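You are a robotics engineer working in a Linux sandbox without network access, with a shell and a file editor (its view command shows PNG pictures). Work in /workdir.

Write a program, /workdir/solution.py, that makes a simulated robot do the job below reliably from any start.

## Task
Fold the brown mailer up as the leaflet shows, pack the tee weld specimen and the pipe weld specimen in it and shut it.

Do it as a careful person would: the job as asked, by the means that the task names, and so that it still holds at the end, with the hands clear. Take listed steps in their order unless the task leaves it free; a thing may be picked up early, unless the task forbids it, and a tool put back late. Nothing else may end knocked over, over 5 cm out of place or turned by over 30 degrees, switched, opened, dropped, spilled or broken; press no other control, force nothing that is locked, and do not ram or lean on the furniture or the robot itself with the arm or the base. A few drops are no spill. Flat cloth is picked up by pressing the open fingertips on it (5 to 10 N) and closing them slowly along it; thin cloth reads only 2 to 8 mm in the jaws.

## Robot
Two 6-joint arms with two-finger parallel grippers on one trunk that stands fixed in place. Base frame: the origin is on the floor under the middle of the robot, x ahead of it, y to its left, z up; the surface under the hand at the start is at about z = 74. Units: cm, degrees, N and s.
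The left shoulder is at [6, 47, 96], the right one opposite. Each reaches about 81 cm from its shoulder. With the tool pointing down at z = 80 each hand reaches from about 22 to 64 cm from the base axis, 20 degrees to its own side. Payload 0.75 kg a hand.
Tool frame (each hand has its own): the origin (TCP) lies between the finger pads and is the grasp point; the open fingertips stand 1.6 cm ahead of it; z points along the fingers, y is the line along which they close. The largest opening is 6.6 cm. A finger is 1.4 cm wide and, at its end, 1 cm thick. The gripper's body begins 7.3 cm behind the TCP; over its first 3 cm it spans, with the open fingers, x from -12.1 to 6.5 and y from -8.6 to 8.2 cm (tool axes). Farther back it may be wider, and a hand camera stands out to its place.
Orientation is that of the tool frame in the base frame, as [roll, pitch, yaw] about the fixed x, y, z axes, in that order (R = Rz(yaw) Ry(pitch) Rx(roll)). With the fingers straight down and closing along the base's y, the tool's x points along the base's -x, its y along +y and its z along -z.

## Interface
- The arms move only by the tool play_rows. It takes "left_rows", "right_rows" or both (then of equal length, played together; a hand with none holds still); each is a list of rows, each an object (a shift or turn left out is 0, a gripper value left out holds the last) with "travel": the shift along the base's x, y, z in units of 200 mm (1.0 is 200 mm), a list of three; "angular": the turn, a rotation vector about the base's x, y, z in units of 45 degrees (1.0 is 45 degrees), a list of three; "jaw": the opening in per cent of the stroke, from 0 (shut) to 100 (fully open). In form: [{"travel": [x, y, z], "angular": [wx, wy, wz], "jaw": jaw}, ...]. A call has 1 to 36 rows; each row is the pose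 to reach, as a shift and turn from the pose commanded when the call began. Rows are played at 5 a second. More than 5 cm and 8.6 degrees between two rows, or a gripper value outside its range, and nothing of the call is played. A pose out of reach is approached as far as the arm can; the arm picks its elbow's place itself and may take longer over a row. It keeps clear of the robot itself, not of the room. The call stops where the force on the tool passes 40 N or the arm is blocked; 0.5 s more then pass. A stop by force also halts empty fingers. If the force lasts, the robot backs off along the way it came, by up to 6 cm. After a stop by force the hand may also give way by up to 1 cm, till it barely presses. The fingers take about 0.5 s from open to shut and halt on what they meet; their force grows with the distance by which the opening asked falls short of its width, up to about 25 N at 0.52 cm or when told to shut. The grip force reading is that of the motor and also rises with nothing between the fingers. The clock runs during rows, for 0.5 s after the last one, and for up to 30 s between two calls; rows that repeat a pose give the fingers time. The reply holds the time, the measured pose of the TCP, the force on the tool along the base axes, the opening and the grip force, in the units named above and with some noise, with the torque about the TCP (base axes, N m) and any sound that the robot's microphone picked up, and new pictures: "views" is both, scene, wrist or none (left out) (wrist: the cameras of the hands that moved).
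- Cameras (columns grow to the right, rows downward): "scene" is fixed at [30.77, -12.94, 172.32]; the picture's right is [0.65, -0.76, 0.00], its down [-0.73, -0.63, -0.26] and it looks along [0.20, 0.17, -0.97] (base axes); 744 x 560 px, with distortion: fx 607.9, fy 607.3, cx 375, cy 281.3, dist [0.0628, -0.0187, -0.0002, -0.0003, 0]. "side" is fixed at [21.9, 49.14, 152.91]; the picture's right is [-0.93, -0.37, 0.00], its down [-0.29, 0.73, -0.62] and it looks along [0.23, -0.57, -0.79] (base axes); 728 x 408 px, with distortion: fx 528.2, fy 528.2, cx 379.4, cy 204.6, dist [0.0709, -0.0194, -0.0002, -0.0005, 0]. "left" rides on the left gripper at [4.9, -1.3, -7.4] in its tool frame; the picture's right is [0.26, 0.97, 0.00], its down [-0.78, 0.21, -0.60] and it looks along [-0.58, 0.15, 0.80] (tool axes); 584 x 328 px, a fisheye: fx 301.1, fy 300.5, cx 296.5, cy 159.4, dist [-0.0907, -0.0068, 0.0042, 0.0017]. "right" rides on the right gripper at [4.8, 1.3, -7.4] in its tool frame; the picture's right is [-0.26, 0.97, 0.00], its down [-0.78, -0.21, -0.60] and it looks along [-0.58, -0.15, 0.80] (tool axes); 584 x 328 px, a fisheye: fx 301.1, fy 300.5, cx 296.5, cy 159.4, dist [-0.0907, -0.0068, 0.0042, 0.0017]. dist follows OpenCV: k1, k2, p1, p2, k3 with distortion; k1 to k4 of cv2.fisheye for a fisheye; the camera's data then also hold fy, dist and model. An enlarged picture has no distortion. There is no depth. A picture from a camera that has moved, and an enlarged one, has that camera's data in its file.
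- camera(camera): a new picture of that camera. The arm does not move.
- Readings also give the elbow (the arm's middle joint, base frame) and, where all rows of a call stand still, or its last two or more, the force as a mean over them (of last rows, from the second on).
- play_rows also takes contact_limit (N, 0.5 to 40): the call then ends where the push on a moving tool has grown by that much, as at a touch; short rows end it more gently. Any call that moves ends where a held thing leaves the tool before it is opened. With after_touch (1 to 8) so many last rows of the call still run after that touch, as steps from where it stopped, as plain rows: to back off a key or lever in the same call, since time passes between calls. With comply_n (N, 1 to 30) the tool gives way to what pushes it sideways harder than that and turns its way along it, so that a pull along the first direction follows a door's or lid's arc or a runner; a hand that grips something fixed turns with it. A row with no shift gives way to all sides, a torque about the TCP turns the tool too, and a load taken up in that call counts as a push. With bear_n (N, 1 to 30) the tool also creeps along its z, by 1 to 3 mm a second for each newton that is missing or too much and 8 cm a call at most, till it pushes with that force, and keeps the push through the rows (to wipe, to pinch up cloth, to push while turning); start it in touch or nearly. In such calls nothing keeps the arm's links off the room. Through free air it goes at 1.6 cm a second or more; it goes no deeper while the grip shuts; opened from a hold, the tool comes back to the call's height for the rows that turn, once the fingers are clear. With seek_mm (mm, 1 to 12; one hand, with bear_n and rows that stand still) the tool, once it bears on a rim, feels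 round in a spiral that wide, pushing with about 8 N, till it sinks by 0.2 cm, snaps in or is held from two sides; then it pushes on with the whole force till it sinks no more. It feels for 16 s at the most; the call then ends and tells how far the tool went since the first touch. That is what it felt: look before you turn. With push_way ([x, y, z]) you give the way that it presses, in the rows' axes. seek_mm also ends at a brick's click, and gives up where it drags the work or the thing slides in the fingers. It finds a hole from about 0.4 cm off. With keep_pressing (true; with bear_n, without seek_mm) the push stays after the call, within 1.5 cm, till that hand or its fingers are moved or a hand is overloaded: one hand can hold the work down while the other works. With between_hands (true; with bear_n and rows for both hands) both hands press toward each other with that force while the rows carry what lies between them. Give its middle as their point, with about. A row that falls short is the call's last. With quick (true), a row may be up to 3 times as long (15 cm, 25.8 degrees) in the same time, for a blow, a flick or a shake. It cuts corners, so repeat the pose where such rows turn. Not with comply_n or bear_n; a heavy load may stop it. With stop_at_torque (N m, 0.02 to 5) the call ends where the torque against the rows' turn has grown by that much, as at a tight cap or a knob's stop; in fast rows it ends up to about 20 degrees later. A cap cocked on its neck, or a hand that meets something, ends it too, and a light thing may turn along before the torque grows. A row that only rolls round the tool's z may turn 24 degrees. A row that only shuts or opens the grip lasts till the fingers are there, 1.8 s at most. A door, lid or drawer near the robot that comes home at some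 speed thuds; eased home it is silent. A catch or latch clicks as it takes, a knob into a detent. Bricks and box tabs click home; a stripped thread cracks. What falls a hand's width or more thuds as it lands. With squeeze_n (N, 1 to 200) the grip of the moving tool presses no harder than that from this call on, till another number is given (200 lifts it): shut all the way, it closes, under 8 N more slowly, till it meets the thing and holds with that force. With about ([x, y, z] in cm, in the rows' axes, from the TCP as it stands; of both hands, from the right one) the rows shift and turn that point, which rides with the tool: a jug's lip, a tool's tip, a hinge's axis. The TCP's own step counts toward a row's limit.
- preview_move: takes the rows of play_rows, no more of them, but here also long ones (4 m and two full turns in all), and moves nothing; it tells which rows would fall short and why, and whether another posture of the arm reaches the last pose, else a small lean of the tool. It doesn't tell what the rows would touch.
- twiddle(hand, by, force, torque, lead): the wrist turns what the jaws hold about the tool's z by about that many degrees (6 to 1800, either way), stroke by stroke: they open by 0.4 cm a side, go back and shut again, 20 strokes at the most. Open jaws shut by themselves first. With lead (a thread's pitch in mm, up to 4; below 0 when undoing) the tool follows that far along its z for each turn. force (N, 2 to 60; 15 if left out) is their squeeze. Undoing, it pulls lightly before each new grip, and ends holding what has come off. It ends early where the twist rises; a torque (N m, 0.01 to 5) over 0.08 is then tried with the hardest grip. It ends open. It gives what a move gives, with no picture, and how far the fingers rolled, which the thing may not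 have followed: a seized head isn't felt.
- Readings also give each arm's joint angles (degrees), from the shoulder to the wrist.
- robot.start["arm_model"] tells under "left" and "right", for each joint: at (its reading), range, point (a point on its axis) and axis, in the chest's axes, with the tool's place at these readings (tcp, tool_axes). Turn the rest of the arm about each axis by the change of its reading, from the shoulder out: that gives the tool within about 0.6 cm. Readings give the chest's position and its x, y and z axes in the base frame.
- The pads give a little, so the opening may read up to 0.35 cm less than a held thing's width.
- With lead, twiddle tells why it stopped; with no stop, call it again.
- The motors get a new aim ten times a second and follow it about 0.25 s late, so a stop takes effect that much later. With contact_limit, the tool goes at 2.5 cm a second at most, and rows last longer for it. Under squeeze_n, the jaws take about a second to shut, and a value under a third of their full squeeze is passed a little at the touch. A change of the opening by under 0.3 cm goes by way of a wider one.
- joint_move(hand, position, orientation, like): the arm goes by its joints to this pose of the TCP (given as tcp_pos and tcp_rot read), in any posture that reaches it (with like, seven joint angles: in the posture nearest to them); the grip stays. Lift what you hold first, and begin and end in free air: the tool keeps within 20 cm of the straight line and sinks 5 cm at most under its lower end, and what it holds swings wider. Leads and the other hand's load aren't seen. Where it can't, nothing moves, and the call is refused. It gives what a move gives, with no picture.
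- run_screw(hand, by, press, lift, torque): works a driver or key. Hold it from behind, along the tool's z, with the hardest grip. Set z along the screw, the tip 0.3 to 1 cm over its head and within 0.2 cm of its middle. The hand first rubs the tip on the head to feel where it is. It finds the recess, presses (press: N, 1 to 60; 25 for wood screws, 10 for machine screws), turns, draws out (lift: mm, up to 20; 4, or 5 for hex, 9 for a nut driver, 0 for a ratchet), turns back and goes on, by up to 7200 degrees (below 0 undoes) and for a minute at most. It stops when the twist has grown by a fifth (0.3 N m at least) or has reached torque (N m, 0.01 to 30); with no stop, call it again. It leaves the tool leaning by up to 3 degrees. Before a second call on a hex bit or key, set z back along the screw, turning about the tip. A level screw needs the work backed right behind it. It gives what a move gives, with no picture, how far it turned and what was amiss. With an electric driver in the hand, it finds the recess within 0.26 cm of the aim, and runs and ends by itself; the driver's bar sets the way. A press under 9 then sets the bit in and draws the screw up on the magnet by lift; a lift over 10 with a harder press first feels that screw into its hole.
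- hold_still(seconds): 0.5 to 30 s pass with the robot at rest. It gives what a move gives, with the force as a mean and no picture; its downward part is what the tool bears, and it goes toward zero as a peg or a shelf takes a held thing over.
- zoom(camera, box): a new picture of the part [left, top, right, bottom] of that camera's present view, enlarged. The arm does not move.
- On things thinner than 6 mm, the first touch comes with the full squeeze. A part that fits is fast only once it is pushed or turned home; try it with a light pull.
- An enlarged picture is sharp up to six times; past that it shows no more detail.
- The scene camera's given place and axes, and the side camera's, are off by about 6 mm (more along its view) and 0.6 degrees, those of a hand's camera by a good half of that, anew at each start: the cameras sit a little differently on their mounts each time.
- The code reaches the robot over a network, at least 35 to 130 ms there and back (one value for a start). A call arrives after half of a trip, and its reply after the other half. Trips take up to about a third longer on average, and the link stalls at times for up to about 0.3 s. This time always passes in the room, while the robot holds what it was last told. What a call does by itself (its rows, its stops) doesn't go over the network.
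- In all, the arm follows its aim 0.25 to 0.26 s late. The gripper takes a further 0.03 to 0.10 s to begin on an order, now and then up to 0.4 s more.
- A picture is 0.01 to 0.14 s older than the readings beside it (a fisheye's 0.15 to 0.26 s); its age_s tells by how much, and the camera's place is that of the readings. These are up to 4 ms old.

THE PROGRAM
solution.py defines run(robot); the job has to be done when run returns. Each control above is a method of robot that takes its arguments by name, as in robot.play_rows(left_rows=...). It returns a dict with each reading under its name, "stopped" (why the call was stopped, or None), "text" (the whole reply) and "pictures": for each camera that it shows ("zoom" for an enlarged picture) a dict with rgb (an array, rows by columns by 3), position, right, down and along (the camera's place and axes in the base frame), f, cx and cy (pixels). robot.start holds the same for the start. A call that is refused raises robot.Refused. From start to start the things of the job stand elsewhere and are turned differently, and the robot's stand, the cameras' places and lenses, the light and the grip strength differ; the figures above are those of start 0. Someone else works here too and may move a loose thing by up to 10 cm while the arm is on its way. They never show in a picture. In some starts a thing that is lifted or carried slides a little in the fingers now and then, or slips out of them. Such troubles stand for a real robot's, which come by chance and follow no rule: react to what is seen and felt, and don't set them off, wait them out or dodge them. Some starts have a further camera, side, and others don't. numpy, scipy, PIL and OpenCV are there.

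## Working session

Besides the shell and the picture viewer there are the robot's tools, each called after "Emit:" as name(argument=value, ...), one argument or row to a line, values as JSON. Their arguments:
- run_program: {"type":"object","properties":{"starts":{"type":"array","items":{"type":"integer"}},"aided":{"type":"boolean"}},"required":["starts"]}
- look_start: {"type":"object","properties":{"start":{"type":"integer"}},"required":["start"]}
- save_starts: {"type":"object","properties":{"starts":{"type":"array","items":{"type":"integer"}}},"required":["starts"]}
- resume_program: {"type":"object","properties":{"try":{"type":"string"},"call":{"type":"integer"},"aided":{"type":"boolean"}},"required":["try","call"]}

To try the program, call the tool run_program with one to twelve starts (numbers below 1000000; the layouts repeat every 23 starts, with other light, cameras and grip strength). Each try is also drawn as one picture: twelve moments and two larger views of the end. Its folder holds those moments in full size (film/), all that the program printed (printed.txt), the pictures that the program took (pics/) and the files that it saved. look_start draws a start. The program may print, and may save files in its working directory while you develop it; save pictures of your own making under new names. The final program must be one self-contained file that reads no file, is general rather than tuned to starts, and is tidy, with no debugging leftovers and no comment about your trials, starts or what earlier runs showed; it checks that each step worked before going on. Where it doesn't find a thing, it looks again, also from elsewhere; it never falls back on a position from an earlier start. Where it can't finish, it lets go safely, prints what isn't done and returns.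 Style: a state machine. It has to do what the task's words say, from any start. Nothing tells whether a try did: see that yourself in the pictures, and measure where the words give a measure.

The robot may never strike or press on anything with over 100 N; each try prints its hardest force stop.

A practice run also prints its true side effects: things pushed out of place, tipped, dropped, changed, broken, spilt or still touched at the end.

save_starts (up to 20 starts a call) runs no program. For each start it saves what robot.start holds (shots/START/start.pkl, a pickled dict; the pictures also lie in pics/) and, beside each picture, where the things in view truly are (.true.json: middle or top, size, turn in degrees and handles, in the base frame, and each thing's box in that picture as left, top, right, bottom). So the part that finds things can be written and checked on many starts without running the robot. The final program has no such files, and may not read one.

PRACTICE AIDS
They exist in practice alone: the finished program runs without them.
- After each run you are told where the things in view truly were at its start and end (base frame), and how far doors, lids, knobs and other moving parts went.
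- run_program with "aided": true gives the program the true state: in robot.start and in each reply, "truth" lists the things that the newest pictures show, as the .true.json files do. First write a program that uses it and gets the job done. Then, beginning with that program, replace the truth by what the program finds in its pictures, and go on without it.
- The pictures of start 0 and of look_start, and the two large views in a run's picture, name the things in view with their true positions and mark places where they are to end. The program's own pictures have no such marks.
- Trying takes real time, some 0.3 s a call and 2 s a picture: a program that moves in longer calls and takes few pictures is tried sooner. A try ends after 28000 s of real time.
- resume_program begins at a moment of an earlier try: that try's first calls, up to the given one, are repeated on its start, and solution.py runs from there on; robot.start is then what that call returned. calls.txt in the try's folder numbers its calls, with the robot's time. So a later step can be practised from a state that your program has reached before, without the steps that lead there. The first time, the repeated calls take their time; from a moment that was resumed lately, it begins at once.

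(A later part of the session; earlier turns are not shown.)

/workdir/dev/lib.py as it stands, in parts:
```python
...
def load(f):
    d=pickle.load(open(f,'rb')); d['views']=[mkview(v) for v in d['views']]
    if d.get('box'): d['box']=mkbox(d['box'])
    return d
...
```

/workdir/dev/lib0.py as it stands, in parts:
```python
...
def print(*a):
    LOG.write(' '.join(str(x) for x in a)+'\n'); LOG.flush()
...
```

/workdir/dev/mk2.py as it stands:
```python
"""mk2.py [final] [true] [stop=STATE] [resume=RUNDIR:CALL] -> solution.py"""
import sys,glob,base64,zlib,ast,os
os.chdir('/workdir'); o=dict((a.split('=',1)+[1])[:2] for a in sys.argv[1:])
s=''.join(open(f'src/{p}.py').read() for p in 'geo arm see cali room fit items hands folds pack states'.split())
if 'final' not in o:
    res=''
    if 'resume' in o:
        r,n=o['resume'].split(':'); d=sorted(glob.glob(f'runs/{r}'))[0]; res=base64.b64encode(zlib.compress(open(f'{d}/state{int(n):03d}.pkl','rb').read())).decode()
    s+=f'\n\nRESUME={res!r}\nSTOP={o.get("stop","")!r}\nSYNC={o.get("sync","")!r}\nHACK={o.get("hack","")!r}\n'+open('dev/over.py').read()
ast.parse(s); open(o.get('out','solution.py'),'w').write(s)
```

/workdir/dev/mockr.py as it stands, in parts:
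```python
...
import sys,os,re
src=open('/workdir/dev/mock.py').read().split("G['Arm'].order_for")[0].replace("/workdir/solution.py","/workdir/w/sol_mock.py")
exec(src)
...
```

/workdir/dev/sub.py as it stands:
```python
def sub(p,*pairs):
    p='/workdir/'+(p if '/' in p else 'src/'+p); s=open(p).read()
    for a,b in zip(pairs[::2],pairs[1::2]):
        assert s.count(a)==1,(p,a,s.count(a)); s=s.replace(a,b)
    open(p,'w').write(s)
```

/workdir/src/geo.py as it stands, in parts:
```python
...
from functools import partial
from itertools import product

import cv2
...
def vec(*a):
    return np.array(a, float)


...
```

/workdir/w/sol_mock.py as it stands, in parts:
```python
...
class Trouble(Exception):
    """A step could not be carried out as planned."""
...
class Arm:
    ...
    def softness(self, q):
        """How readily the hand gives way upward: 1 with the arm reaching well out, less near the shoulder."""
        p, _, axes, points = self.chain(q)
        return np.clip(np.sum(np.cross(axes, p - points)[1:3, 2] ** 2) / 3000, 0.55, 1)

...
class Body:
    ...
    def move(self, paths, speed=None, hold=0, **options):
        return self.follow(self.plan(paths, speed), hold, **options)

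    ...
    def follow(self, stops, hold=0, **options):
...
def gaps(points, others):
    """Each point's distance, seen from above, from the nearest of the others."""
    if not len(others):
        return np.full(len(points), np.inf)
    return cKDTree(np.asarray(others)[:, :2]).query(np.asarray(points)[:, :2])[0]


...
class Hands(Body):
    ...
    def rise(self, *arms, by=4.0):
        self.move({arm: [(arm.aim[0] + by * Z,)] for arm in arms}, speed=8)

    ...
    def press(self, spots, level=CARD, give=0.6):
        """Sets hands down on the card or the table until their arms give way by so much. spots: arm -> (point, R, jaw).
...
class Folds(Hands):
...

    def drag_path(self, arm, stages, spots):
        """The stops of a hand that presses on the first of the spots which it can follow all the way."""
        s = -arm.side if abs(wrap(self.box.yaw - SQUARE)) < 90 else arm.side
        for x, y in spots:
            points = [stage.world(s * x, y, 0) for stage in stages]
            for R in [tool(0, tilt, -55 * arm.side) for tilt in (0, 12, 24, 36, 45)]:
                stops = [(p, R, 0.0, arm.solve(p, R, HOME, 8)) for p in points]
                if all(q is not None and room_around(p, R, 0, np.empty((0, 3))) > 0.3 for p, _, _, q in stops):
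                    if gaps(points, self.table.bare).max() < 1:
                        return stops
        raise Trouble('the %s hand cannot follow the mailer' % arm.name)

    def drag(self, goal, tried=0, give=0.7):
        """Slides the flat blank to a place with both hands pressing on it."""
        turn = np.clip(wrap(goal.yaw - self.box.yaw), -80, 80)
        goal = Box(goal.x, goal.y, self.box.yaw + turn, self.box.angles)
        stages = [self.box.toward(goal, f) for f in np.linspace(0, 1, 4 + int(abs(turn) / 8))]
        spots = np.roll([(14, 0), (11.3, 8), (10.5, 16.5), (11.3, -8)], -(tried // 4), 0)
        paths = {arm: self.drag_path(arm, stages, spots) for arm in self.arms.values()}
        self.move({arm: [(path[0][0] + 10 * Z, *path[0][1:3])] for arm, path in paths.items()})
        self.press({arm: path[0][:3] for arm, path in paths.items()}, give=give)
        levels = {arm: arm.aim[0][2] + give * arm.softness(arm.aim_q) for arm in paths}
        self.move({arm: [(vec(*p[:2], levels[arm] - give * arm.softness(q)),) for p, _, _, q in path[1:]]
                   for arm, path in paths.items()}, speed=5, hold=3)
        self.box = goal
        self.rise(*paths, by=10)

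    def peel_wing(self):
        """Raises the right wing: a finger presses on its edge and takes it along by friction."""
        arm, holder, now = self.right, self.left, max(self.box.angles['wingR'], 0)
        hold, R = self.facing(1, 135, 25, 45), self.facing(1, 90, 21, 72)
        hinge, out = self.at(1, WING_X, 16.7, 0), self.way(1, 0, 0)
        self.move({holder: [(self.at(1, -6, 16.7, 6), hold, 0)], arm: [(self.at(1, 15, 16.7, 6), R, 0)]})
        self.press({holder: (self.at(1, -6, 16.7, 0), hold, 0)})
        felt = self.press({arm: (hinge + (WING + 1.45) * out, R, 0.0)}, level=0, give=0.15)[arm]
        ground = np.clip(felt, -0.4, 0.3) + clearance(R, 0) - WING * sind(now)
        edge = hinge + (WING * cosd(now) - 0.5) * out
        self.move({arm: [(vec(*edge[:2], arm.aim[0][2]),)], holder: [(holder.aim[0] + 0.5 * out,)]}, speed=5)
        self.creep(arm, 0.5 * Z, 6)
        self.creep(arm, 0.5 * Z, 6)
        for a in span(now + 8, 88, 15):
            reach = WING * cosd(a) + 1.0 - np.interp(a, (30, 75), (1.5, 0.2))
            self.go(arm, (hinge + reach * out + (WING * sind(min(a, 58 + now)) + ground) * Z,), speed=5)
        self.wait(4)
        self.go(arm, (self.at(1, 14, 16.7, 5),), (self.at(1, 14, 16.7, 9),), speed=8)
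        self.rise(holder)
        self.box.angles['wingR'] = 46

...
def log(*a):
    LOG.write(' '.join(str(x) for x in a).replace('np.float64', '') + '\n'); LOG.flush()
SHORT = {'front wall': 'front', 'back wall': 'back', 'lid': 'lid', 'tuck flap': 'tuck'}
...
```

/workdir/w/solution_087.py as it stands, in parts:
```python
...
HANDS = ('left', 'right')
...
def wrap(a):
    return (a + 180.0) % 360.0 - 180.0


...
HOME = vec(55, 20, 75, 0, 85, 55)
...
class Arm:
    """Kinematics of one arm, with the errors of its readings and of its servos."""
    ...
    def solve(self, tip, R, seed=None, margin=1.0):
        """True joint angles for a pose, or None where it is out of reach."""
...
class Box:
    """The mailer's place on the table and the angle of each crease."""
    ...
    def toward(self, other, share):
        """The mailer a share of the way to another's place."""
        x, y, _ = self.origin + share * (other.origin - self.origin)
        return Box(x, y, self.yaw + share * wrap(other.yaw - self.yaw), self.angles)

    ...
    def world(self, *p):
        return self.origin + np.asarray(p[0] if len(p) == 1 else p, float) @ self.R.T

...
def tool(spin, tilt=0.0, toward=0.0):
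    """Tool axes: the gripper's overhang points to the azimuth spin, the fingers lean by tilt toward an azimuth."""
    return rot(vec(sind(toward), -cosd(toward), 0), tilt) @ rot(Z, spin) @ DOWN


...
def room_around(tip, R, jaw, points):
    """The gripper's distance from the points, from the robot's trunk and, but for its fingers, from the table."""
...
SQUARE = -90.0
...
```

```bash
cd /workdir; python3 - <<'E'
import json,numpy as np
for st in range(23):
    th=json.load(open(f'shots/{st}/pics/000_scene.true.json'))['things']
    d={t['name']:t for t in th}
    o='%2d '%st
    for n in ('brown mailer','tee weld specimen','pipe weld specimen'):
        t=d.get(n)
        if t:
            c=t['centre']; o+=' %s(%.0f %.0f %.0f)'%(n.split()[0],c[0],c[1],t['yaw'])
            if 'spec' in n: o+=' d%.0f'%np.hypot(c[0]-6,abs(c[1])-47)
    print(o)
E
```

```text
 0  brown(36 0 -89) tee(48 -25 -33) d47 pipe(61 22 99) d60
 1  brown(27 -9 -60) tee(42 -26 -11) d42 pipe(41 13 -50) d49
 2  brown(29 -6 -89) tee(42 -26 108) d42 pipe(51 16 -28) d55
 3  brown(29 -3 -72) tee(44 -32 138) d41 pipe(52 14 30) d57
 4  brown(33 -2 -75) tee(52 -22 96) d52 pipe(54 25 24) d53
 5  brown(39 -2 -52) tee(63 -19 -164) d63 pipe(54 22 105) d54
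 6  brown(35 -5 -116) tee(37 -37 137) d33 pipe(60 18 57) d61
 7  brown(38 -12 -103) tee(52 -33 -21) d48 pipe(52 22 -51) d53
 8  brown(38 -1 -160) tee(40 -32 20) d37 pipe(70 19 9) d69
 9  brown(33 -14 -78) tee(52 -40 -166) d47 pipe(44 14 -90) d50
10  brown(30 7 -91) tee(39 -12 169) d48 pipe(49 45 128) d43
11  brown(35 -15 -72) tee(49 -28 68) d47 pipe(54 17 -142) d57
12  brown(29 1 -61) tee(52 -25 -125) d50 pipe(52 18 140) d55
13  brown(28 -14 -96) tee(36 -38 -56) d31 pipe(55 16 127) d58
14  brown(36 -0 -88) tee(54 -17 -37) d57 pipe(53 17 166) d56
15  brown(29 -0 -125) tee(32 -30 70) d31 pipe(54 36 -165) d49
16  brown(31 6 -100) tee(48 -20 165) d50 pipe(55 38 22) d49
17  brown(32 2 -92) tee(46 -20 8) d48 pipe(54 19 -102) d55
18  brown(38 -5 -118) tee(63 -26 -124) d61 pipe(61 15 -105) d64
19  brown(30 -4 -79) tee(58 -27 175) d55 pipe(58 26 164) d56
20  brown(33 -1 -79) tee(51 -30 -18) d48 pipe(54 24 116) d54
21  brown(35 -13 -73) tee(53 -26 -75) d51 pipe(50 17 12) d53
22  brown(33 7 -60) tee(58 -16 -97) d61 pipe(58 34 127) d53
```

```bash
cd /workdir; cat > /tmp/dbg.py <<'E'
import sys,pickle,numpy as np
G={'__name__':'s'}; exec(open('/workdir/w/solution_087.py').read(),G); globals().update({k:v for k,v in G.items() if not k.startswith('__')})
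st=pickle.load(open('/workdir/shots/8/start.pkl','rb'))
arms={h:Arm(h,st) for h in HANDS}
def why(arm,box,goal,x,y):
    turn=np.clip(wrap(goal.yaw-box.yaw),-80,80); goal=Box(goal.x,goal.y,box.yaw+turn)
    stages=[box.toward(goal,f) for f in np.linspace(0,1,4+int(abs(turn)/8))]
    s=-arm.side if abs(wrap(box.yaw-SQUARE))<90 else arm.side
    pts=[g.world(s*x,y,0) for g in stages]; out=[]
    for tilt in (0,12,24,36,45):
        R=tool(0,tilt,-55*arm.side)
        out.append(''.join('.' if (arm.solve(p,R,HOME,8) is not None and room_around(p,R,0,np.empty((0,3)))>.3) else ('q' if arm.solve(p,R,HOME,8) is None else 'r') for p in pts))
    return pts[0][:2].round(0),out
for b in ((35,-7.4,-163),(40,-13,-170),(35,-15,-167),(38,-1,-160),(27,-12,-150),(39,7,-20)):
  for gy in (-6,0):
    print(b,gy)
    for h,a in arms.items():
        for sp in ((14,0),(11.3,8),(10.5,16.5),(11.3,-8),(5,-8),(0,-8)):
            p,o=why(a,Box(*b),Box(35,gy,-90),*sp)
            print('  ',h,sp,p,[t for t,k in zip((0,12,24,36,45),o) if set(k)=={'.'}], o[2] if not any(set(k)=={'.'} for k in o) else '')
    break
E
OMP_NUM_THREADS=1 python3 /tmp/dbg.py
```

```text
(35, -7.4, -163) -6
   left (14, 0) [48. -3.] [24] 
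   left (11.3, 8) [ 48. -12.] [] qqqqqq.......
   left (10.5, 16.5) [ 50. -20.] [] qqqqqqqqqqq..
   left (11.3, -8) [43.  4.] [0, 12, 24] 
   left (5, -8) [37.  2.] [0, 12, 24] 
   left (0, -8) [33.  0.] [0, 12, 24] 
   right (14, 0) [ 22. -11.] [] rrqqrrq......
   right (11.3, 8) [ 27. -18.] [0, 12] 
   right (10.5, 16.5) [ 30. -26.] [0, 12, 24, 36] 
   right (11.3, -8) [22. -3.] [] rrrrrrrrrqrrq
   right (5, -8) [28. -1.] [0] 
   right (0, -8) [33.  0.] [0, 12, 24] 
(40, -13, -170) -6
   left (14, 0) [ 54. -11.] [] qqqqq.........
   left (11.3, 8) [ 53. -19.] [] qqqqqqqqq.....
   left (10.5, 16.5) [ 53. -27.] [] qqqqqqqqqqqq..
   left (11.3, -8) [50. -3.] [] q.............
   left (5, -8) [44. -4.] [24] 
   left (0, -8) [39. -5.] [12, 24] 
   right (14, 0) [ 26. -15.] [0, 12] 
   right (11.3, 8) [ 30. -23.] [0, 12, 24, 36] 
   right (10.5, 16.5) [ 33. -31.] [0, 12, 24, 36] 
   right (11.3, -8) [27. -7.] [] .rrrrrrrqqrrqq
   right (5, -8) [34. -6.] [0, 12] 
   right (0, -8) [39. -5.] [0, 12, 24] 
(35, -15, -167) -6
   left (14, 0) [ 49. -12.] [] qqqq.........
   left (11.3, 8) [ 48. -20.] [] qqqqqqqq.....
   left (10.5, 16.5) [ 49. -29.] [] qqqqqqqqqqq..
   left (11.3, -8) [44. -5.] [24] 
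   left (5, -8) [38. -6.] [12, 24] 
   left (0, -8) [33. -7.] [12, 24] 
   right (14, 0) [ 21. -18.] [] rrrqqqr......
   right (11.3, 8) [ 26. -25.] [0, 12] 
   right (10.5, 16.5) [ 28. -33.] [0, 12, 24, 36] 
   right (11.3, -8) [ 22. -10.] [] rrrrrqqqrrrrq
   right (5, -8) [28. -8.] [0] 
   right (0, -8) [33. -7.] [0, 12, 24] 
(38, -1, -160) -6
   left (14, 0) [51.  4.] [24] 
   left (11.3, 8) [51. -5.] [] qqqq........
   left (10.5, 16.5) [ 54. -13.] [] qqqqqqqqqq..
   left (11.3, -8) [46. 10.] [0, 12, 24] 
   left (5, -8) [40.  8.] [0, 12, 24] 
   left (0, -8) [35.  7.] [0, 12, 24] 
   right (14, 0) [25. -6.] [0] 
   right (11.3, 8) [ 30. -12.] [0, 12, 24] 
   right (10.5, 16.5) [ 34. -20.] [0, 12, 24, 36] 
   right (11.3, -8) [25.  3.] [] rrrrrrrrrrrq
   right (5, -8) [31.  5.] [0, 12] 
   right (0, -8) [35.  7.] [12, 24] 
(27, -12, -150) -6
   left (14, 0) [39. -5.] [12, 24] 
   left (11.3, 8) [ 41. -13.] [] qqq........
   left (10.5, 16.5) [ 44. -21.] [] qqqqqqqqq..
   left (11.3, -8) [33.  1.] [0, 12, 24] 
   left (5, -8) [27. -3.] [0, 12] 
   left (0, -8) [23. -5.] [] rrrrrrrrrr.
   right (14, 0) [ 15. -19.] [] rrrrqqr....
   right (11.3, 8) [ 21. -25.] [] qqr........
   right (10.5, 16.5) [ 26. -32.] [0, 12] 
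   right (11.3, -8) [ 13. -11.] [] rrqqqqqrrrq
   right (5, -8) [19. -8.] [] rrrrrrrrrr.
   right (0, -8) [23. -5.] [] rrrrrrrrrr.
(39, 7, -20) -6
   left (14, 0) [26. 12.] [0, 12] 
   left (11.3, 8) [31. 18.] [0, 12, 24, 36] 
   left (10.5, 16.5) [35. 26.] [24, 36] 
   left (11.3, -8) [26.  3.] [] rrrrrrrrrrr.
   left (5, -8) [32.  1.] [0, 12] 
   left (0, -8) [36. -1.] [0, 12, 24] 
   right (14, 0) [52.  2.] [36] 
   right (11.3, 8) [52. 11.] [] qqqq........
   right (10.5, 16.5) [55. 19.] [] qqqqqqqq....
   right (11.3, -8) [47. -4.] [12] 
   right (5, -8) [41. -2.] [0, 12, 24] 
   right (0, -8) [36. -1.] [0, 12, 24] 
```

```bash
cd /workdir; grep -n "def table_grid" -A6 src/*.py; grep -n "def toward" -A8 src/geo.py; sed -i 's|shots/8/|shots/0/|' /tmp/dbg.py; OMP_NUM_THREADS=1 python3 /tmp/dbg.py | head -14; python3 - <<'E'
import pickle
for st in (0,8,2,3,14,17):
    s=pickle.load(open(f'/workdir/shots/{st}/start.pkl','rb')); print(st,s['chest position'],s['chest axes'][0],[j['range'] for j in s['arm_model']['left']['joints']] if 'joints' in s['arm_model']['left'] else list(s['arm_model']['left']))
E
```

```text
src/see.py:56:def table_grid(step, x=(0, 90), y=(-60, 60)):
src/see.py-57-    xs, ys = np.arange(*x, step), np.arange(*y, step)
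src/see.py-58-    return np.stack(np.broadcast_arrays(xs[:, None], ys[None], TABLE), -1)
src/see.py-59-
src/see.py-60-
src/see.py-61-def find_blank(view, yaws=range(-180, 180, 3)):
src/see.py-62-    """The flat blank's best place in a view, and the share of it that was seen."""
(35, -7.4, -163) -6
   left (14, 0) [48. -3.] [24] 
   left (11.3, 8) [ 48. -12.] [] qqqqqq.......
   left (10.5, 16.5) [ 50. -20.] [] qqqqqqqqqqq..
   left (11.3, -8) [43.  4.] [0, 12, 24] 
   left (5, -8) [37.  2.] [0, 12, 24] 
   left (0, -8) [33.  0.] [0, 12, 24] 
   right (14, 0) [ 22. -11.] [] rrqqrrq......
   right (11.3, 8) [ 27. -18.] [0, 12] 
   right (10.5, 16.5) [ 30. -26.] [0, 12, 24, 36] 
   right (11.3, -8) [22. -3.] [] rrrrrrrrrqrrq
   right (5, -8) [28. -1.] [0] 
   right (0, -8) [33.  0.] [0, 12, 24] 
(40, -13, -170) -6
0 [0.0, 0.0, 96.01] [1.0, -0.0004, 0.0] ['at', 'range', 'point', 'axis', 'slides', 'tcp', 'tool_axes']
8 [-0.01, 0.01, 95.99] [1.0, 0.0, 0.0] ['at', 'range', 'point', 'axis', 'slides', 'tcp', 'tool_axes']
2 [-0.0, 0.0, 96.01] [1.0, -0.0004, 0.0] ['at', 'range', 'point', 'axis', 'slides', 'tcp', 'tool_axes']
3 [-0.0, 0.0, 96.02] [1.0, -0.0004, 0.0] ['at', 'range', 'point', 'axis', 'slides', 'tcp', 'tool_axes']
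14 [0.0, 0.01, 95.99] [1.0, 0.0, 0.0] ['at', 'range', 'point', 'axis', 'slides', 'tcp', 'tool_axes']
17 [0.01, 0.0, 95.99] [1.0, 0.0, 0.0] ['at', 'range', 'point', 'axis', 'slides', 'tcp', 'tool_axes']
```

```bash
cd /workdir; grep -n "class Box" -A45 src/*.py | sed 's/^src[^ ]*-[0-9]*-//' ; cp w/sol_mock.py /tmp/keep.py; python3 - <<'E'
p='/workdir/w/sol_mock.py'; s=open(p).read()
s=s.replace("""                if all(q is not None and room_around(p, R, 0, np.empty((0, 3))) > 0.3 for p, _, _, q in stops):
""","""                print(arm.name,x,y,points[0],points[-1],''.join('q' if q is None else '.' for p,_,_,q in stops),gaps(points, self.table.bare).max())
                if all(q is not None and room_around(p, R, 0, np.empty((0, 3))) > 0.3 for p, _, _, q in stops):
""")
open(p,'w').write(s)
E
OMP_NUM_THREADS=1 python3 dev/mockr.py 0 1 | head -24; cp /tmp/keep.py w/sol_mock.py
```

```text
src/see.py:23:class Box:
    """The mailer's place on the table and the angle of each crease."""

    def __init__(self, x, y, yaw, angles=None):
        self.x, self.y, self.yaw = x, y, yaw
        self.angles = dict.fromkeys(NAMES, 0.0) if angles is None else dict(angles)

    def bent(self, angles):
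        return Box(self.x, self.y, self.yaw, {**self.angles, **angles})

    def toward(self, other, share):
        """The mailer a share of the way to another's place."""
        x, y, _ = self.origin + share * (other.origin - self.origin)
        return Box(x, y, self.yaw + share * wrap(other.yaw - self.yaw), self.angles)

    def near(self, other, along_x, along_y, degrees):
        return abs(self.x - other.x) < along_x and abs(self.y - other.y) < along_y and abs(wrap(self.yaw - other.yaw)) < degrees

    @property
    def R(self):
        return rot(Z, self.yaw)

    @property
    def origin(self):
        return vec(self.x, self.y, TABLE)

    def world(self, *p):
        return self.origin + np.asarray(p[0] if len(p) == 1 else p, float) @ self.R.T

    def local(self, p):
        return (p - self.origin) @ self.R


def table_grid(step, x=(0, 90), y=(-60, 60)):
    xs, ys = np.arange(*x, step), np.arange(*y, step)
    return np.stack(np.broadcast_arrays(xs[:, None], ys[None], TABLE), -1)


def find_blank(view, yaws=range(-180, 180, 3)):
    """The flat blank's best place in a view, and the share of it that was seen."""
    step, half = 0.6, 48
    grid = table_grid(step, (-10, 95), (-65, 65))
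    pixels = view.project(grid)
    seen = view.inside(pixels) & ((grid - view.position) @ view.axes[:, 2] > 1)
    card = (seen & (sample(view.brown, pixels) > 0.55)).astype(np.float32)
    table = (seen & (card == 0) & (sample(view.light, pixels) > 0.55)).astype(np.float32)
left 14.0 0.0 [48.55 -3.4  74.  ] [35.  8. 74.] qqqqqq....... 0.6439205446995866
left 14.0 0.0 [48.55 -3.4  74.  ] [35.  8. 74.] qqq.......... 0.6439205446995866
left 14.0 0.0 [48.55 -3.4  74.  ] [35.  8. 74.] q............ 0.6439205446995866
left 14.0 0.0 [48.55 -3.4  74.  ] [35.  8. 74.] ............q 0.6439205446995866
left 14.0 0.0 [48.55 -3.4  74.  ] [35.  8. 74.] ..........qqq 0.6439205446995866
left 11.3 8.0 [ 48.24 -11.84  74.  ] [43.   5.3 74. ] qqqqqqqqqqq.. 0.4932344590903496
left 11.3 8.0 [ 48.24 -11.84  74.  ] [43.   5.3 74. ] qqqqqqqq..... 0.4932344590903496
left 11.3 8.0 [ 48.24 -11.84  74.  ] [43.   5.3 74. ] qqqqqq....... 0.4932344590903496
left 11.3 8.0 [ 48.24 -11.84  74.  ] [43.   5.3 74. ] qqqq......... 0.4932344590903496
left 11.3 8.0 [ 48.24 -11.84  74.  ] [43.   5.3 74. ] qqq.......... 0.4932344590903496
left 10.5 16.5 [ 49.89 -20.21  74.  ] [51.5  4.5 74. ] qqqqqqqqqqqqq 0.7071067811865462
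left 10.5 16.5 [ 49.89 -20.21  74.  ] [51.5  4.5 74. ] qqqqqqqqqqqqq 0.7071067811865462
left 10.5 16.5 [ 49.89 -20.21  74.  ] [51.5  4.5 74. ] qqqqqqqqqqq.. 0.7071067811865462
left 10.5 16.5 [ 49.89 -20.21  74.  ] [51.5  4.5 74. ] qqqqqqqqq.... 0.7071067811865462
left 10.5 16.5 [ 49.89 -20.21  74.  ] [51.5  4.5 74. ] qqqqqqqqq.... 0.7071067811865462
left 11.3 -8.0 [43.69  3.5  74.  ] [27.   5.3 74. ] ............. 1.0440306508910553
left 11.3 -8.0 [43.69  3.5  74.  ] [27.   5.3 74. ] ............. 1.0440306508910553
left 11.3 -8.0 [43.69  3.5  74.  ] [27.   5.3 74. ] ............. 1.0440306508910553
left 11.3 -8.0 [43.69  3.5  74.  ] [27.   5.3 74. ] ......qqq.... 1.0440306508910553
left 11.3 -8.0 [43.69  3.5  74.  ] [27.   5.3 74. ] ....qqqqqqq.. 1.0440306508910553
left 14.0 0.0 [48.55 -3.4  74.  ] [35.  8. 74.] qqqqqq....... 0.6439205446995866
left 14.0 0.0 [48.55 -3.4  74.  ] [35.  8. 74.] qqq.......... 0.6439205446995866
left 14.0 0.0 [48.55 -3.4  74.  ] [35.  8. 74.] q............ 0.6439205446995866
left 14.0 0.0 [48.55 -3.4  74.  ] [35.  8. 74.] ............q 0.6439205446995866Traceback (most recent call last):
  File "/workdir/dev/mockr.py", line 28, in <module>
    print(seed,'box(%.0f %.0f %.0f)'%(b.x,b.y,b.yaw),'tee(%.0f %.0f) pipe(%.0f %.0f)'%(*its[0][:2],*its[1][:2]),''.join(l[3] for l in L if l.startswith('>>')),'j2min %.0f'%min(f[h][3][1] for f in m.trace for h in HANDS),*dict.fromkeys(l[:110] for l in L if l.startswith(('!! trou','== G','== C'))),flush=True)
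    ~~~~~^^^^^^^^^^^^^^^^^^^^^^^^^^^^^^^^^^^^^^^^^^^^^^^^^^^^^^^^^^^^^^^^^^^^^^^^^^^^^^^^^^^^^^^^^^^^^^^^^^^^^^^^^^^^^^^^^^^^^^^^^^^^^^^^^^^^^^^^^^^^^^^^^^^^^^^^^^^^^^^^^^^^^^^^^^^^^^^^^^^^^^^^^^^^^^^^^^^^^^^^^^^^^^^^^^^^^^^^^^^^^^^^^^^^^^^^^^^^^^^^^^^^^^^^^^^^^^^^^^^^^^^^^^^^^^^^^^^^^^^^^^^^^^^^^^^^^^^^^^^^
BrokenPipeError: [Errno 32] Broken pipe
Exception ignored on flushing sys.stdout:
BrokenPipeError: [Errno 32] Broken pipe
```

```bash
cd /workdir; cat > /tmp/e.py <<'E'
exec(open('dev/sub.py').read())
s=open('src/folds.py').read()
a=s.index('    def drag_path('); b=s.index('    def peel_wing(')
new='''    def drag_path(self, arm, stages, spots):
        """The stops of a hand that presses on the first of the spots which it can follow farthest."""
        s, paths = -arm.side if abs(wrap(self.box.yaw - SQUARE)) < 90 else arm.side, []

        def possible(stop):
            point, R, _, q = stop
            return q is not None and room_around(point, R, 0, np.empty((0, 3))) > 0.3 and gaps([point], self.table.bare)[0] < 1

        for (x, y), tilt in product(spots, (0, 12, 24, 36, 45)):
            points, R = [stage.world(s * x, y, 0) for stage in stages], tool(0, tilt, -55 * arm.side)
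            paths.append(list(takewhile(possible, ((p, R, 0.0, arm.solve(p, R, HOME, 8)) for p in points))))
            if len(paths[-1]) == len(stages):
                break
        return max(paths, key=len)

    def drag(self, goal, tried=0, give=0.7):
        """Slides the flat blank toward a place with both hands pressing on it, as far as they can follow."""
        turn = np.clip(wrap(goal.yaw - self.box.yaw), -80, 80)
        goal = Box(goal.x, goal.y, self.box.yaw + turn)
        stages = [self.box.toward(goal, f) for f in np.linspace(0, 1, 4 + int(abs(turn) / 8))]
        spots = np.roll([(14, 0), (11.3, 8), (10.5, 16.5), (11.3, -8)], -(tried // 4), 0)
        paths = {arm: self.drag_path(arm, stages, spots) for arm in self.arms.values()}
        count = min(map(len, paths.values()))
        if count < 2:
            raise Trouble('the hands cannot follow the mailer')
        self.move({arm: [(path[0][0] + 10 * Z, *path[0][1:3])] for arm, path in paths.items()})
        self.press({arm: path[0][:3] for arm, path in paths.items()}, give=give)
        levels = {arm: arm.aim[0][2] + give * arm.softness(arm.aim_q) for arm in paths}
        self.move({arm: [(vec(*p[:2], levels[arm] - give * arm.softness(q)),) for p, _, _, q in path[1:count]]
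                   for arm, path in paths.items()}, speed=5, hold=3)
        self.box = stages[count - 1]
        self.rise(*paths, by=10)

'''
open('src/folds.py','w').write(s[:a]+new+s[b:])
sub('geo.py','from itertools import product\n','from itertools import product, takewhile\n')
E
python3 /tmp/e.py; python3 dev/mk2.py 'stop=lifting the lid' out=w/sol_mock.py
export OMP_NUM_THREADS=1
(for s in 0 35; do python3 dev/mockr.py $s $((s+1)); done) > /tmp/a.txt 2>&1 &
(for s in 43 1; do python3 dev/mockr.py $s $((s+1)); done) > /tmp/b.txt 2>&1; wait; cat /tmp/a.txt /tmp/b.txt; grep -A60 '>> squaring' w/mock35/log35.txt | cut -c1-150 | head -40
```

```text
0 box(35 -7 -163) tee(31 36) pipe(63 -10) cfmssr j2min -16 !! trouble: the left hand cannot reach [36.5  7.8 83.9] @ ['drag', 'plan']
35 box(40 -13 -170) tee(40 -45) pipe(39 13) cfmssr j2min -16 !! trouble: the left hand cannot reach [36.6  5.  83.9] @ ['drag', 'plan']
43 box(35 -15 -167) tee(54 -44) pipe(31 14) cfmssr j2min -17
1 box(33 14 -147) tee(42 -25) pipe(67 19) cfmmsr j2min -14
>> squaring the blank #83 t107
  drag #84 t110 l[-11.3 -8. 10.] e[0. -0. -0.] g4.2 r[11.3 8. 10.] e[0. 0. -0.] g4.2 |
  press #85 t112 l[-11.3 -8. 1.8] e[0. -0. 0.] g4.2 r[11.3 8. 1.1] e[0. 0. -0.] g4.2 |
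  press #87 t114 l[-11. -8.6 0.7] e[-0. -0. 0.4] g4.2 r[11.3 8. -0.] e[0. 0. 0.1] g4.2 |
  press #88 t114 l[-10.9 -8.8 0.7] e[-0. 0. 0.8] g4.2 r[11.3 8. -0.] e[0. 0. 0.4] g4.2 |
  drag #89 t121 l[0.3 -18.2 0.7] e[-0. 0. 0.8] g4.2 r[4.2 9.2 -0.] e[-0. 0. 0.5] g4.2 |
!! trouble: the left hand cannot reach [36.6  5.  83.9] @ ['drag', 'plan']
  withdraw #90 t123 l[-12.2 -10.2 3.1] e[0. -0. -0.] g6.2 |
  withdraw #91 t126 r[11.3 8. 9.5] e[0. -0. -0.] g6.2 |
  look.travel #92 t130 r[17.6 6.2 19.] e[0. 0. 0.] g6.6 l[-19.2 -18. 19.] e[-0. -0. 0.] g6.6 |
LOOK #96 q[1.0] (37.1 -8.9 -123) 
!! not reached: squaring the blank
>> squaring the blank #96 t131
  drag #97 t134 l[-14. -0. 10.] e[-0. -0. -0.] g4.2 r[14. -0. 10.] e[0. -0. -0.] g4.2 |
  press #98 t135 l[-14. -0. 1.4] e[-0. -0. -0.] g4.2 r[14. -0. 1.1] e[0. -0. -0.] g4.2 |
  press #100 t137 l[-14.1 -0.2 0.2] e[-0. -0. 0.4] g4.2 r[14. -0. -0.] e[0. -0. 0.1] g4.2 |
  press #101 t138 l[-14.1 -0.3 0.2] e[-0. -0. 0.8] g4.2 r[14. -0. -0.] e[0. -0. 0.4] g4.2 |
  drag #102 t142 l[-12.9 -11. 0.2] e[0. 0. 0.8] g4.2 r[10.5 4.3 -0.] e[0. 0. 0.5] g4.2 |
  drag.rise #103 t144 l[-14. -0. 9.5] e[-0. -0. -0.] g4.2 r[14. -0. 9.5] e[0. -0. -0.] g4.2 |
  look.travel #104 t146 r[21. -4.5 19.] e[0. 0. 0.] g6.6 l[-23. -4.5 19.] e[-0. 0. 0.] g6.6 |
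LOOK #108 q[1.0] (35.0 -6.0 -90) 
>> raising a wing #108 t147
  peel_wing #109 t151 l[-6. 16.7 6.] e[-0. -0. 0.] g4.2 r[15. 16.7 6.] e[-0. -0. 0.] g4.2 |
  press #110 t152 l[-6. 16.7 1.5] e[-0. -0. 0.] g4.2 |
  press #112 t154 l[-6.3 16.4 0.4] e[-0. -0. 0.3] g4.2 |
  press #113 t155 l[-6.4 16.3 0.4] e[-0. -0. 0.7] g4.2 |
  press #114 t156 r[14.6 16.7 1.1] e[0. -0. 0.] g4.2 |
  press #116 t157 r[14.5 16.5 0.3] e[0. -0. 0.4] g4.2 |
  peel_wing #117 t158 r[12.7 16.7 0.3] e[0. 0. 0.4] g4.2 l[-5.9 16.3 0.4] e[-0. -0. 0.6] g4.2 |
  creep #118 t160 r[12.7 16.7 0.3] e[0. -0. -0.] g4.2 |
  creep #119 t162 r[12.7 16.7 0.8] e[0. -0. -0.] g4.2 |
  peel_wing #120 t163 r[12.3 16.7 2.1] e[0. -0. 0.] g4.2 |
  peel_wing #121 t164 r[11.9 16.7 3.1] e[0. -0. 0.] g4.2 |
  peel_wing #122 t164 r[11.5 16.7 4.] e[0. -0. 0.] g4.2 |
  peel_wing #123 t165 r[11. 16.7 4.5] e[0. -0. -0.] g4.2 |
  peel_wing #124 t166 r[10.3 16.7 4.5] e[0. -0. -0.] g4.2 |
  peel_wing #125 t166 r[9.2 16.7 4.5] e[0. -0. -0.] g4.2 |
  peel_wing #127 t172 r[14. 16.7 9.] e[0. -0. -0.] g4.2 |
  peel_wing.rise #128 t174 l[-5.9 16.3 3.7] e[-0. -0. 0.] g4.2 |
  look.travel #129 t177 r[21. -4.5 19.] e[0. 0. 0.] g6.6 l[-23. -4.5 19.] e[-0. 0. 0.] g6.6 |
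```

```bash
cd /workdir; grep -n "def solve" -A24 src/arm.py; grep -n "def plan" -A40 src/arm.py
```

```text
79:    def solve(self, tip, R, seed=None, margin=1.0):
80-        """True joint angles for a pose, or None where it is out of reach."""
81-        q = (self.aim_q if seed is None else seed).copy()
82-        for _ in range(40):
83-            p, Rq, axes, points = self.chain(q)
84-            error = np.r_[tip - p, 15 * rotvec(R @ Rq.T)]
85-            if np.abs(error).max() < 0.003:
86-                if seed is HOME:
87-                    q[3:] = wrap(q[3:] if q[4] > 0 else q[3:] * (1, -1, 1) + (180, 0, 180))
88-                    return self.solve(tip, R, q, margin)
89-                read = q - self.offset
90-                ok = np.all(read > self.low + margin) and np.all(read < self.high - margin) and read[2] > 20
91-                return q if ok else None
92-            J = np.r_[np.cross(axes, p - points).T, 15 * axes.T]
93-            step = np.degrees(np.linalg.solve(J.T @ J + 0.05 * np.eye(6), J.T @ error))
94-            q += step * min(1, 20 / np.abs(step).max())
95-        return None
96-
97-    def weight(self, q):
98-        """Rough torque of the arm's own weight about each joint, N m."""
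99-        p, R, axes, points = self.chain(q)
100-        masses = ((0.8, (points[1] + points[2]) / 2, 1), (0.45, (points[2] + points[3]) / 2, 2),
101-                  (0.4, (points[3] + points[4]) / 2, 3), (0.7, p + R @ vec(-1, 0, -11.6), 5))
102-        torque = np.zeros(6)
103-        for m, centre, last in masses:
182:    def plan(self, paths, speed=None):
183-        """The stops (tip, R, jaw, joints) along waypoints (tip, R, jaw), in which None keeps the last value.
184-
185-        paths: arm -> waypoints. Without a speed it is a move through free air, on which the wrist may unwind.
186-        """
187-        keys = {}
188-        for arm, path in paths.items():
189-            keys[arm] = [(*arm.aim, arm.jaw, arm.aim_q)]
190-            for point in path:
191-                last = keys[arm][-1]
192-                tip, R, jaw = (old if new is None else new for new, old in zip((*point, None, None), last[:3]))
193-                q = arm.solve(tip, R, last[3] if speed else HOME)
194-                if q is None:
195-                    raise Trouble('the %s hand cannot reach %s' % (arm.name, np.round(tip, 1)))
196-                keys[arm].append((tip, R, jaw, q))
197-        speed = speed or 16.0
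198-        stops = {arm: [] for arm in keys}
199-        for i in range(1, max(len(k) for k in keys.values())):
200-            ends = {arm: [k[min(j, len(k) - 1)] for j in (i - 1, i)] for arm, k in keys.items()}
201-            need = 1
202-            for arm, (a, b) in ends.items():
203-                axes = [arm.chain(a[3] + f * (b[3] - a[3]))[1] for f in np.linspace(0, 1, 7)]
204-                turn = 6 * max(np.degrees(np.linalg.norm(rotvec(B @ A.T))) for A, B in zip(axes, axes[1:]))
205-                need = max(need, np.linalg.norm(b[0] - a[0]) / (speed / 5), abs(b[2] - a[2]) / (speed / 4),
206-                           turn / min(speed / 2, 7.0), np.abs(b[3] - a[3]).max() / 9)
207-            n = int(np.ceil(need - 1e-6))
208-            for arm, (a, b) in ends.items():
209-                stops[arm] += [arm.between(a, b, (k + 1) / n) for k in range(n)]
210-        return stops
211-
212-    def move(self, paths, speed=None, hold=0, **options):
213-        return self.follow(self.plan(paths, speed), hold, **options)
214-
215-    def go(self, arm, *path, **options):
216-        return self.move({arm: path}, **options)
217-
218-    def follow(self, stops, hold=0, **options):
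219-        steps, count = {}, max(map(len, stops.values())) + hold
220-        for arm, row in stops.items():
221-            if np.linalg.norm(row[-1][0] - arm.aim[0]) > 12:
222-                arm.trim[:] = 0
```

```bash
cd /workdir; python3 - <<'E'
exec(open('dev/sub.py').read())
sub('folds.py','''            return q is not None and room_around(point, R, 0, np.empty((0, 3))) > 0.3 and gaps([point], self.table.bare)[0] < 1
''','''            return (q is not None and arm.solve(point + 10 * Z, R, q) is not None
                    and room_around(point, R, 0, np.empty((0, 3))) > 0.3 and gaps([point], self.table.bare)[0] < 1)
''')
E
python3 dev/mk2.py final out=w/cand.py
cat > /tmp/cmp.py <<'E'
import sys,pickle,json,numpy as np,types
def load(p):
    G={'__name__':'s'}; exec(open(p).read(),G); return G
A,B=load('/workdir/w/solution_087.py'),load('/workdir/w/cand.py')
def paths(G,st,box,goal,roll):
    j=object.__new__(G['Folds']); j.box=G['Box'](*box); j.table=types.SimpleNamespace(bare=G['table_grid'](1.,(15,70),(-50,50)).reshape(-1,3))
    goal=G['Box'](*goal); turn=np.clip(G['wrap'](goal.yaw-j.box.yaw),-80,80); goal=G['Box'](goal.x,goal.y,j.box.yaw+turn)
    stages=[j.box.toward(goal,f) for f in np.linspace(0,1,4+int(abs(turn)/8))]
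    spots=np.roll([(14, 0), (11.3, 8), (10.5, 16.5), (11.3, -8)],-roll,0); out=[]
    for h in G['HANDS']:
        try: p=j.drag_path(G['Arm'](h,st),stages,spots); out.append((len(p)==len(stages),tuple(p[0][0].round(1)[:2]),round(float(np.degrees(np.arccos(-p[0][1][2,2]))))))
        except Exception as e: out.append(str(e)[:30])
    return out
n=0
for s in range(23):
    st=pickle.load(open(f'/workdir/shots/{s}/start.pkl','rb')); t=[t for t in json.load(open(f'/workdir/shots/{s}/pics/000_scene.true.json'))['things'] if t['name']=='brown mailer'][0]
    for goal in ((35,0),(31,-4),(33,6)):
        a,b=(paths(G,st,(*t['centre'][:2],t['yaw']),(*goal,-90),0) for G in (A,B)); n+=1
        if a!=b: print(s,goal,str(a).replace('np.float64',''),str(b).replace('np.float64',''))
print(n,'compared')
E
OMP_NUM_THREADS=1 python3 /tmp/cmp.py
```

```text
69 compared
```

```bash
cd /workdir; python3 dev/mk2.py 'stop=lifting the lid' out=w/sol_mock.py; export OMP_NUM_THREADS=1
python3 dev/mockr.py 0 30 > /tmp/a.txt 2>&1 &
python3 dev/mockr.py 30 60 > /tmp/b.txt 2>&1; wait; cat /tmp/a.txt /tmp/b.txt | grep '!!\|==\|EXC' | cut -c1-230; cat /tmp/a.txt /tmp/b.txt | wc -l
```

```text
7 box(35 13 -46) tee(67 14) pipe(28 40) cfmmmmmm j2min -26 !! trouble: the tee specimen is out of reach @ ['clear', 'stow', 'pick', 'hover', 'grip_for', 'grip_for'] == GAVE UP it did not work in 6 tries making room
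42 box(37 -2 -33) tee(66 12) pipe(32 32) cfmmmmmm j2min -20 !! trouble: the tee specimen is out of reach @ ['clear', 'stow', 'pick', 'hover', 'grip_for', 'grip_for'] == GAVE UP it did not work in 6 tries making room
60
```

```bash
cd /workdir; cmp solution.py w/solution_087.py && echo "solution.py is the validated build"; diff -r w/src_086 src; ls runs | tail -3; cat dev/l.sh
```

```text
solution.py is the validated build
diff -r w/src_086/folds.py src/folds.py
20,29c20,33
<         """The stops of a hand that presses on the first of the spots which it can follow all the way."""
<         s = -arm.side if abs(wrap(self.box.yaw - SQUARE)) < 90 else arm.side
<         for x, y in spots:
<             points = [stage.world(s * x, y, 0) for stage in stages]
<             for R in [tool(0, tilt, -55 * arm.side) for tilt in (0, 12, 24, 36, 45)]:
<                 stops = [(p, R, 0.0, arm.solve(p, R, HOME, 8)) for p in points]
<                 if all(q is not None and room_around(p, R, 0, np.empty((0, 3))) > 0.3 for p, _, _, q in stops):
<                     if gaps(points, self.table.bare).max() < 1:
<                         return stops
<         raise Trouble('the %s hand cannot follow the mailer' % arm.name)
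---
>         """The stops of a hand that presses on the first of the spots which it can follow farthest."""
>         s, paths = -arm.side if abs(wrap(self.box.yaw - SQUARE)) < 90 else arm.side, []
> 
>         def possible(stop):
>             point, R, _, q = stop
>             return (q is not None and arm.solve(point + 10 * Z, R, q) is not None
>                     and room_around(point, R, 0, np.empty((0, 3))) > 0.3 and gaps([point], self.table.bare)[0] < 1)
> 
>         for (x, y), tilt in product(spots, (0, 12, 24, 36, 45)):
>             points, R = [stage.world(s * x, y, 0) for stage in stages], tool(0, tilt, -55 * arm.side)
>             paths.append(list(takewhile(possible, ((p, R, 0.0, arm.solve(p, R, HOME, 8)) for p in points))))
>             if len(paths[-1]) == len(stages):
>                 break
>         return max(paths, key=len)
32c36
<         """Slides the flat blank to a place with both hands pressing on it."""
---
>         """Slides the flat blank toward a place with both hands pressing on it, as far as they can follow."""
34c38
<         goal = Box(goal.x, goal.y, self.box.yaw + turn, self.box.angles)
---
>         goal = Box(goal.x, goal.y, self.box.yaw + turn)
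37a42,44
>         count = min(map(len, paths.values()))
>         if count < 2:
>             raise Trouble('the hands cannot follow the mailer')
41c48
<         self.move({arm: [(vec(*p[:2], levels[arm] - give * arm.softness(q)),) for p, _, _, q in path[1:]]
---
>         self.move({arm: [(vec(*p[:2], levels[arm] - give * arm.softness(q)),) for p, _, _, q in path[1:count]]
43c50
<         self.box = goal
---
>         self.box = stages[count - 1]
diff -r w/src_086/geo.py src/geo.py
6a7
> from itertools import product, takewhile
diff -r w/src_086/items.py src/items.py
15,16c15,19
<     def grips(self):
<         """Ways to grip it: (point on the table, azimuth of the gripper's overhang, width)."""
---
>     def grips(self, askew):
>         """Ways to grip it: (point on the table, azimuth of the gripper's overhang, width).
> 
>         Fingers that close askew on the tee's stem turn it into line.
>         """
19,21c22,24
<         stem = self.place + 0.5 * rot(Z, self.yaw) @ Y
<         return [(point, self.yaw + turn + half, width) for half in (0, 180)
<                 for point, turn, width in ((self.place, 0, 4.2), (stem, 90, 0.8))]
---
>         stem = self.place + (0.8 if askew else 0.5) * rot(Z, self.yaw) @ Y
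>         holds = ((stem, 68, 0.8), (stem, 112, 0.8)) if askew else ((self.place, 0, 4.2), (stem, 90, 0.8))
>         return [(point, self.yaw + turn + half, width) for half in (0, 180) for point, turn, width in holds]
diff -r w/src_086/pack.py src/pack.py
71c71,72
<         for arm in sorted(self.arms.values(), key=lambda arm: arm.side * (self.box.y - item.y)):
---
>         arms = sorted(self.arms.values(), key=lambda arm: arm.side * (self.box.y - item.y))
>         for askew, arm in product((False, True), arms):
74c75
<                 for point, spin, width in item.grips():
---
>                 for point, spin, width in item.grips(askew):
088_start1021
088_start1022
088_start1023
#!/bin/bash
d=$(ls -d /workdir/runs/${1:-*}* | tail -1); echo $d; cut -c1-${2:-210} $d/log.txt
```

```bash
cd /workdir; python3 dev/mk2.py; sed -i 's/product((False, True), arms)/product((True,), arms)/' solution.py; grep -n "product((" solution.py
```

```text
1861:        for askew, arm in product((True,), arms):
```

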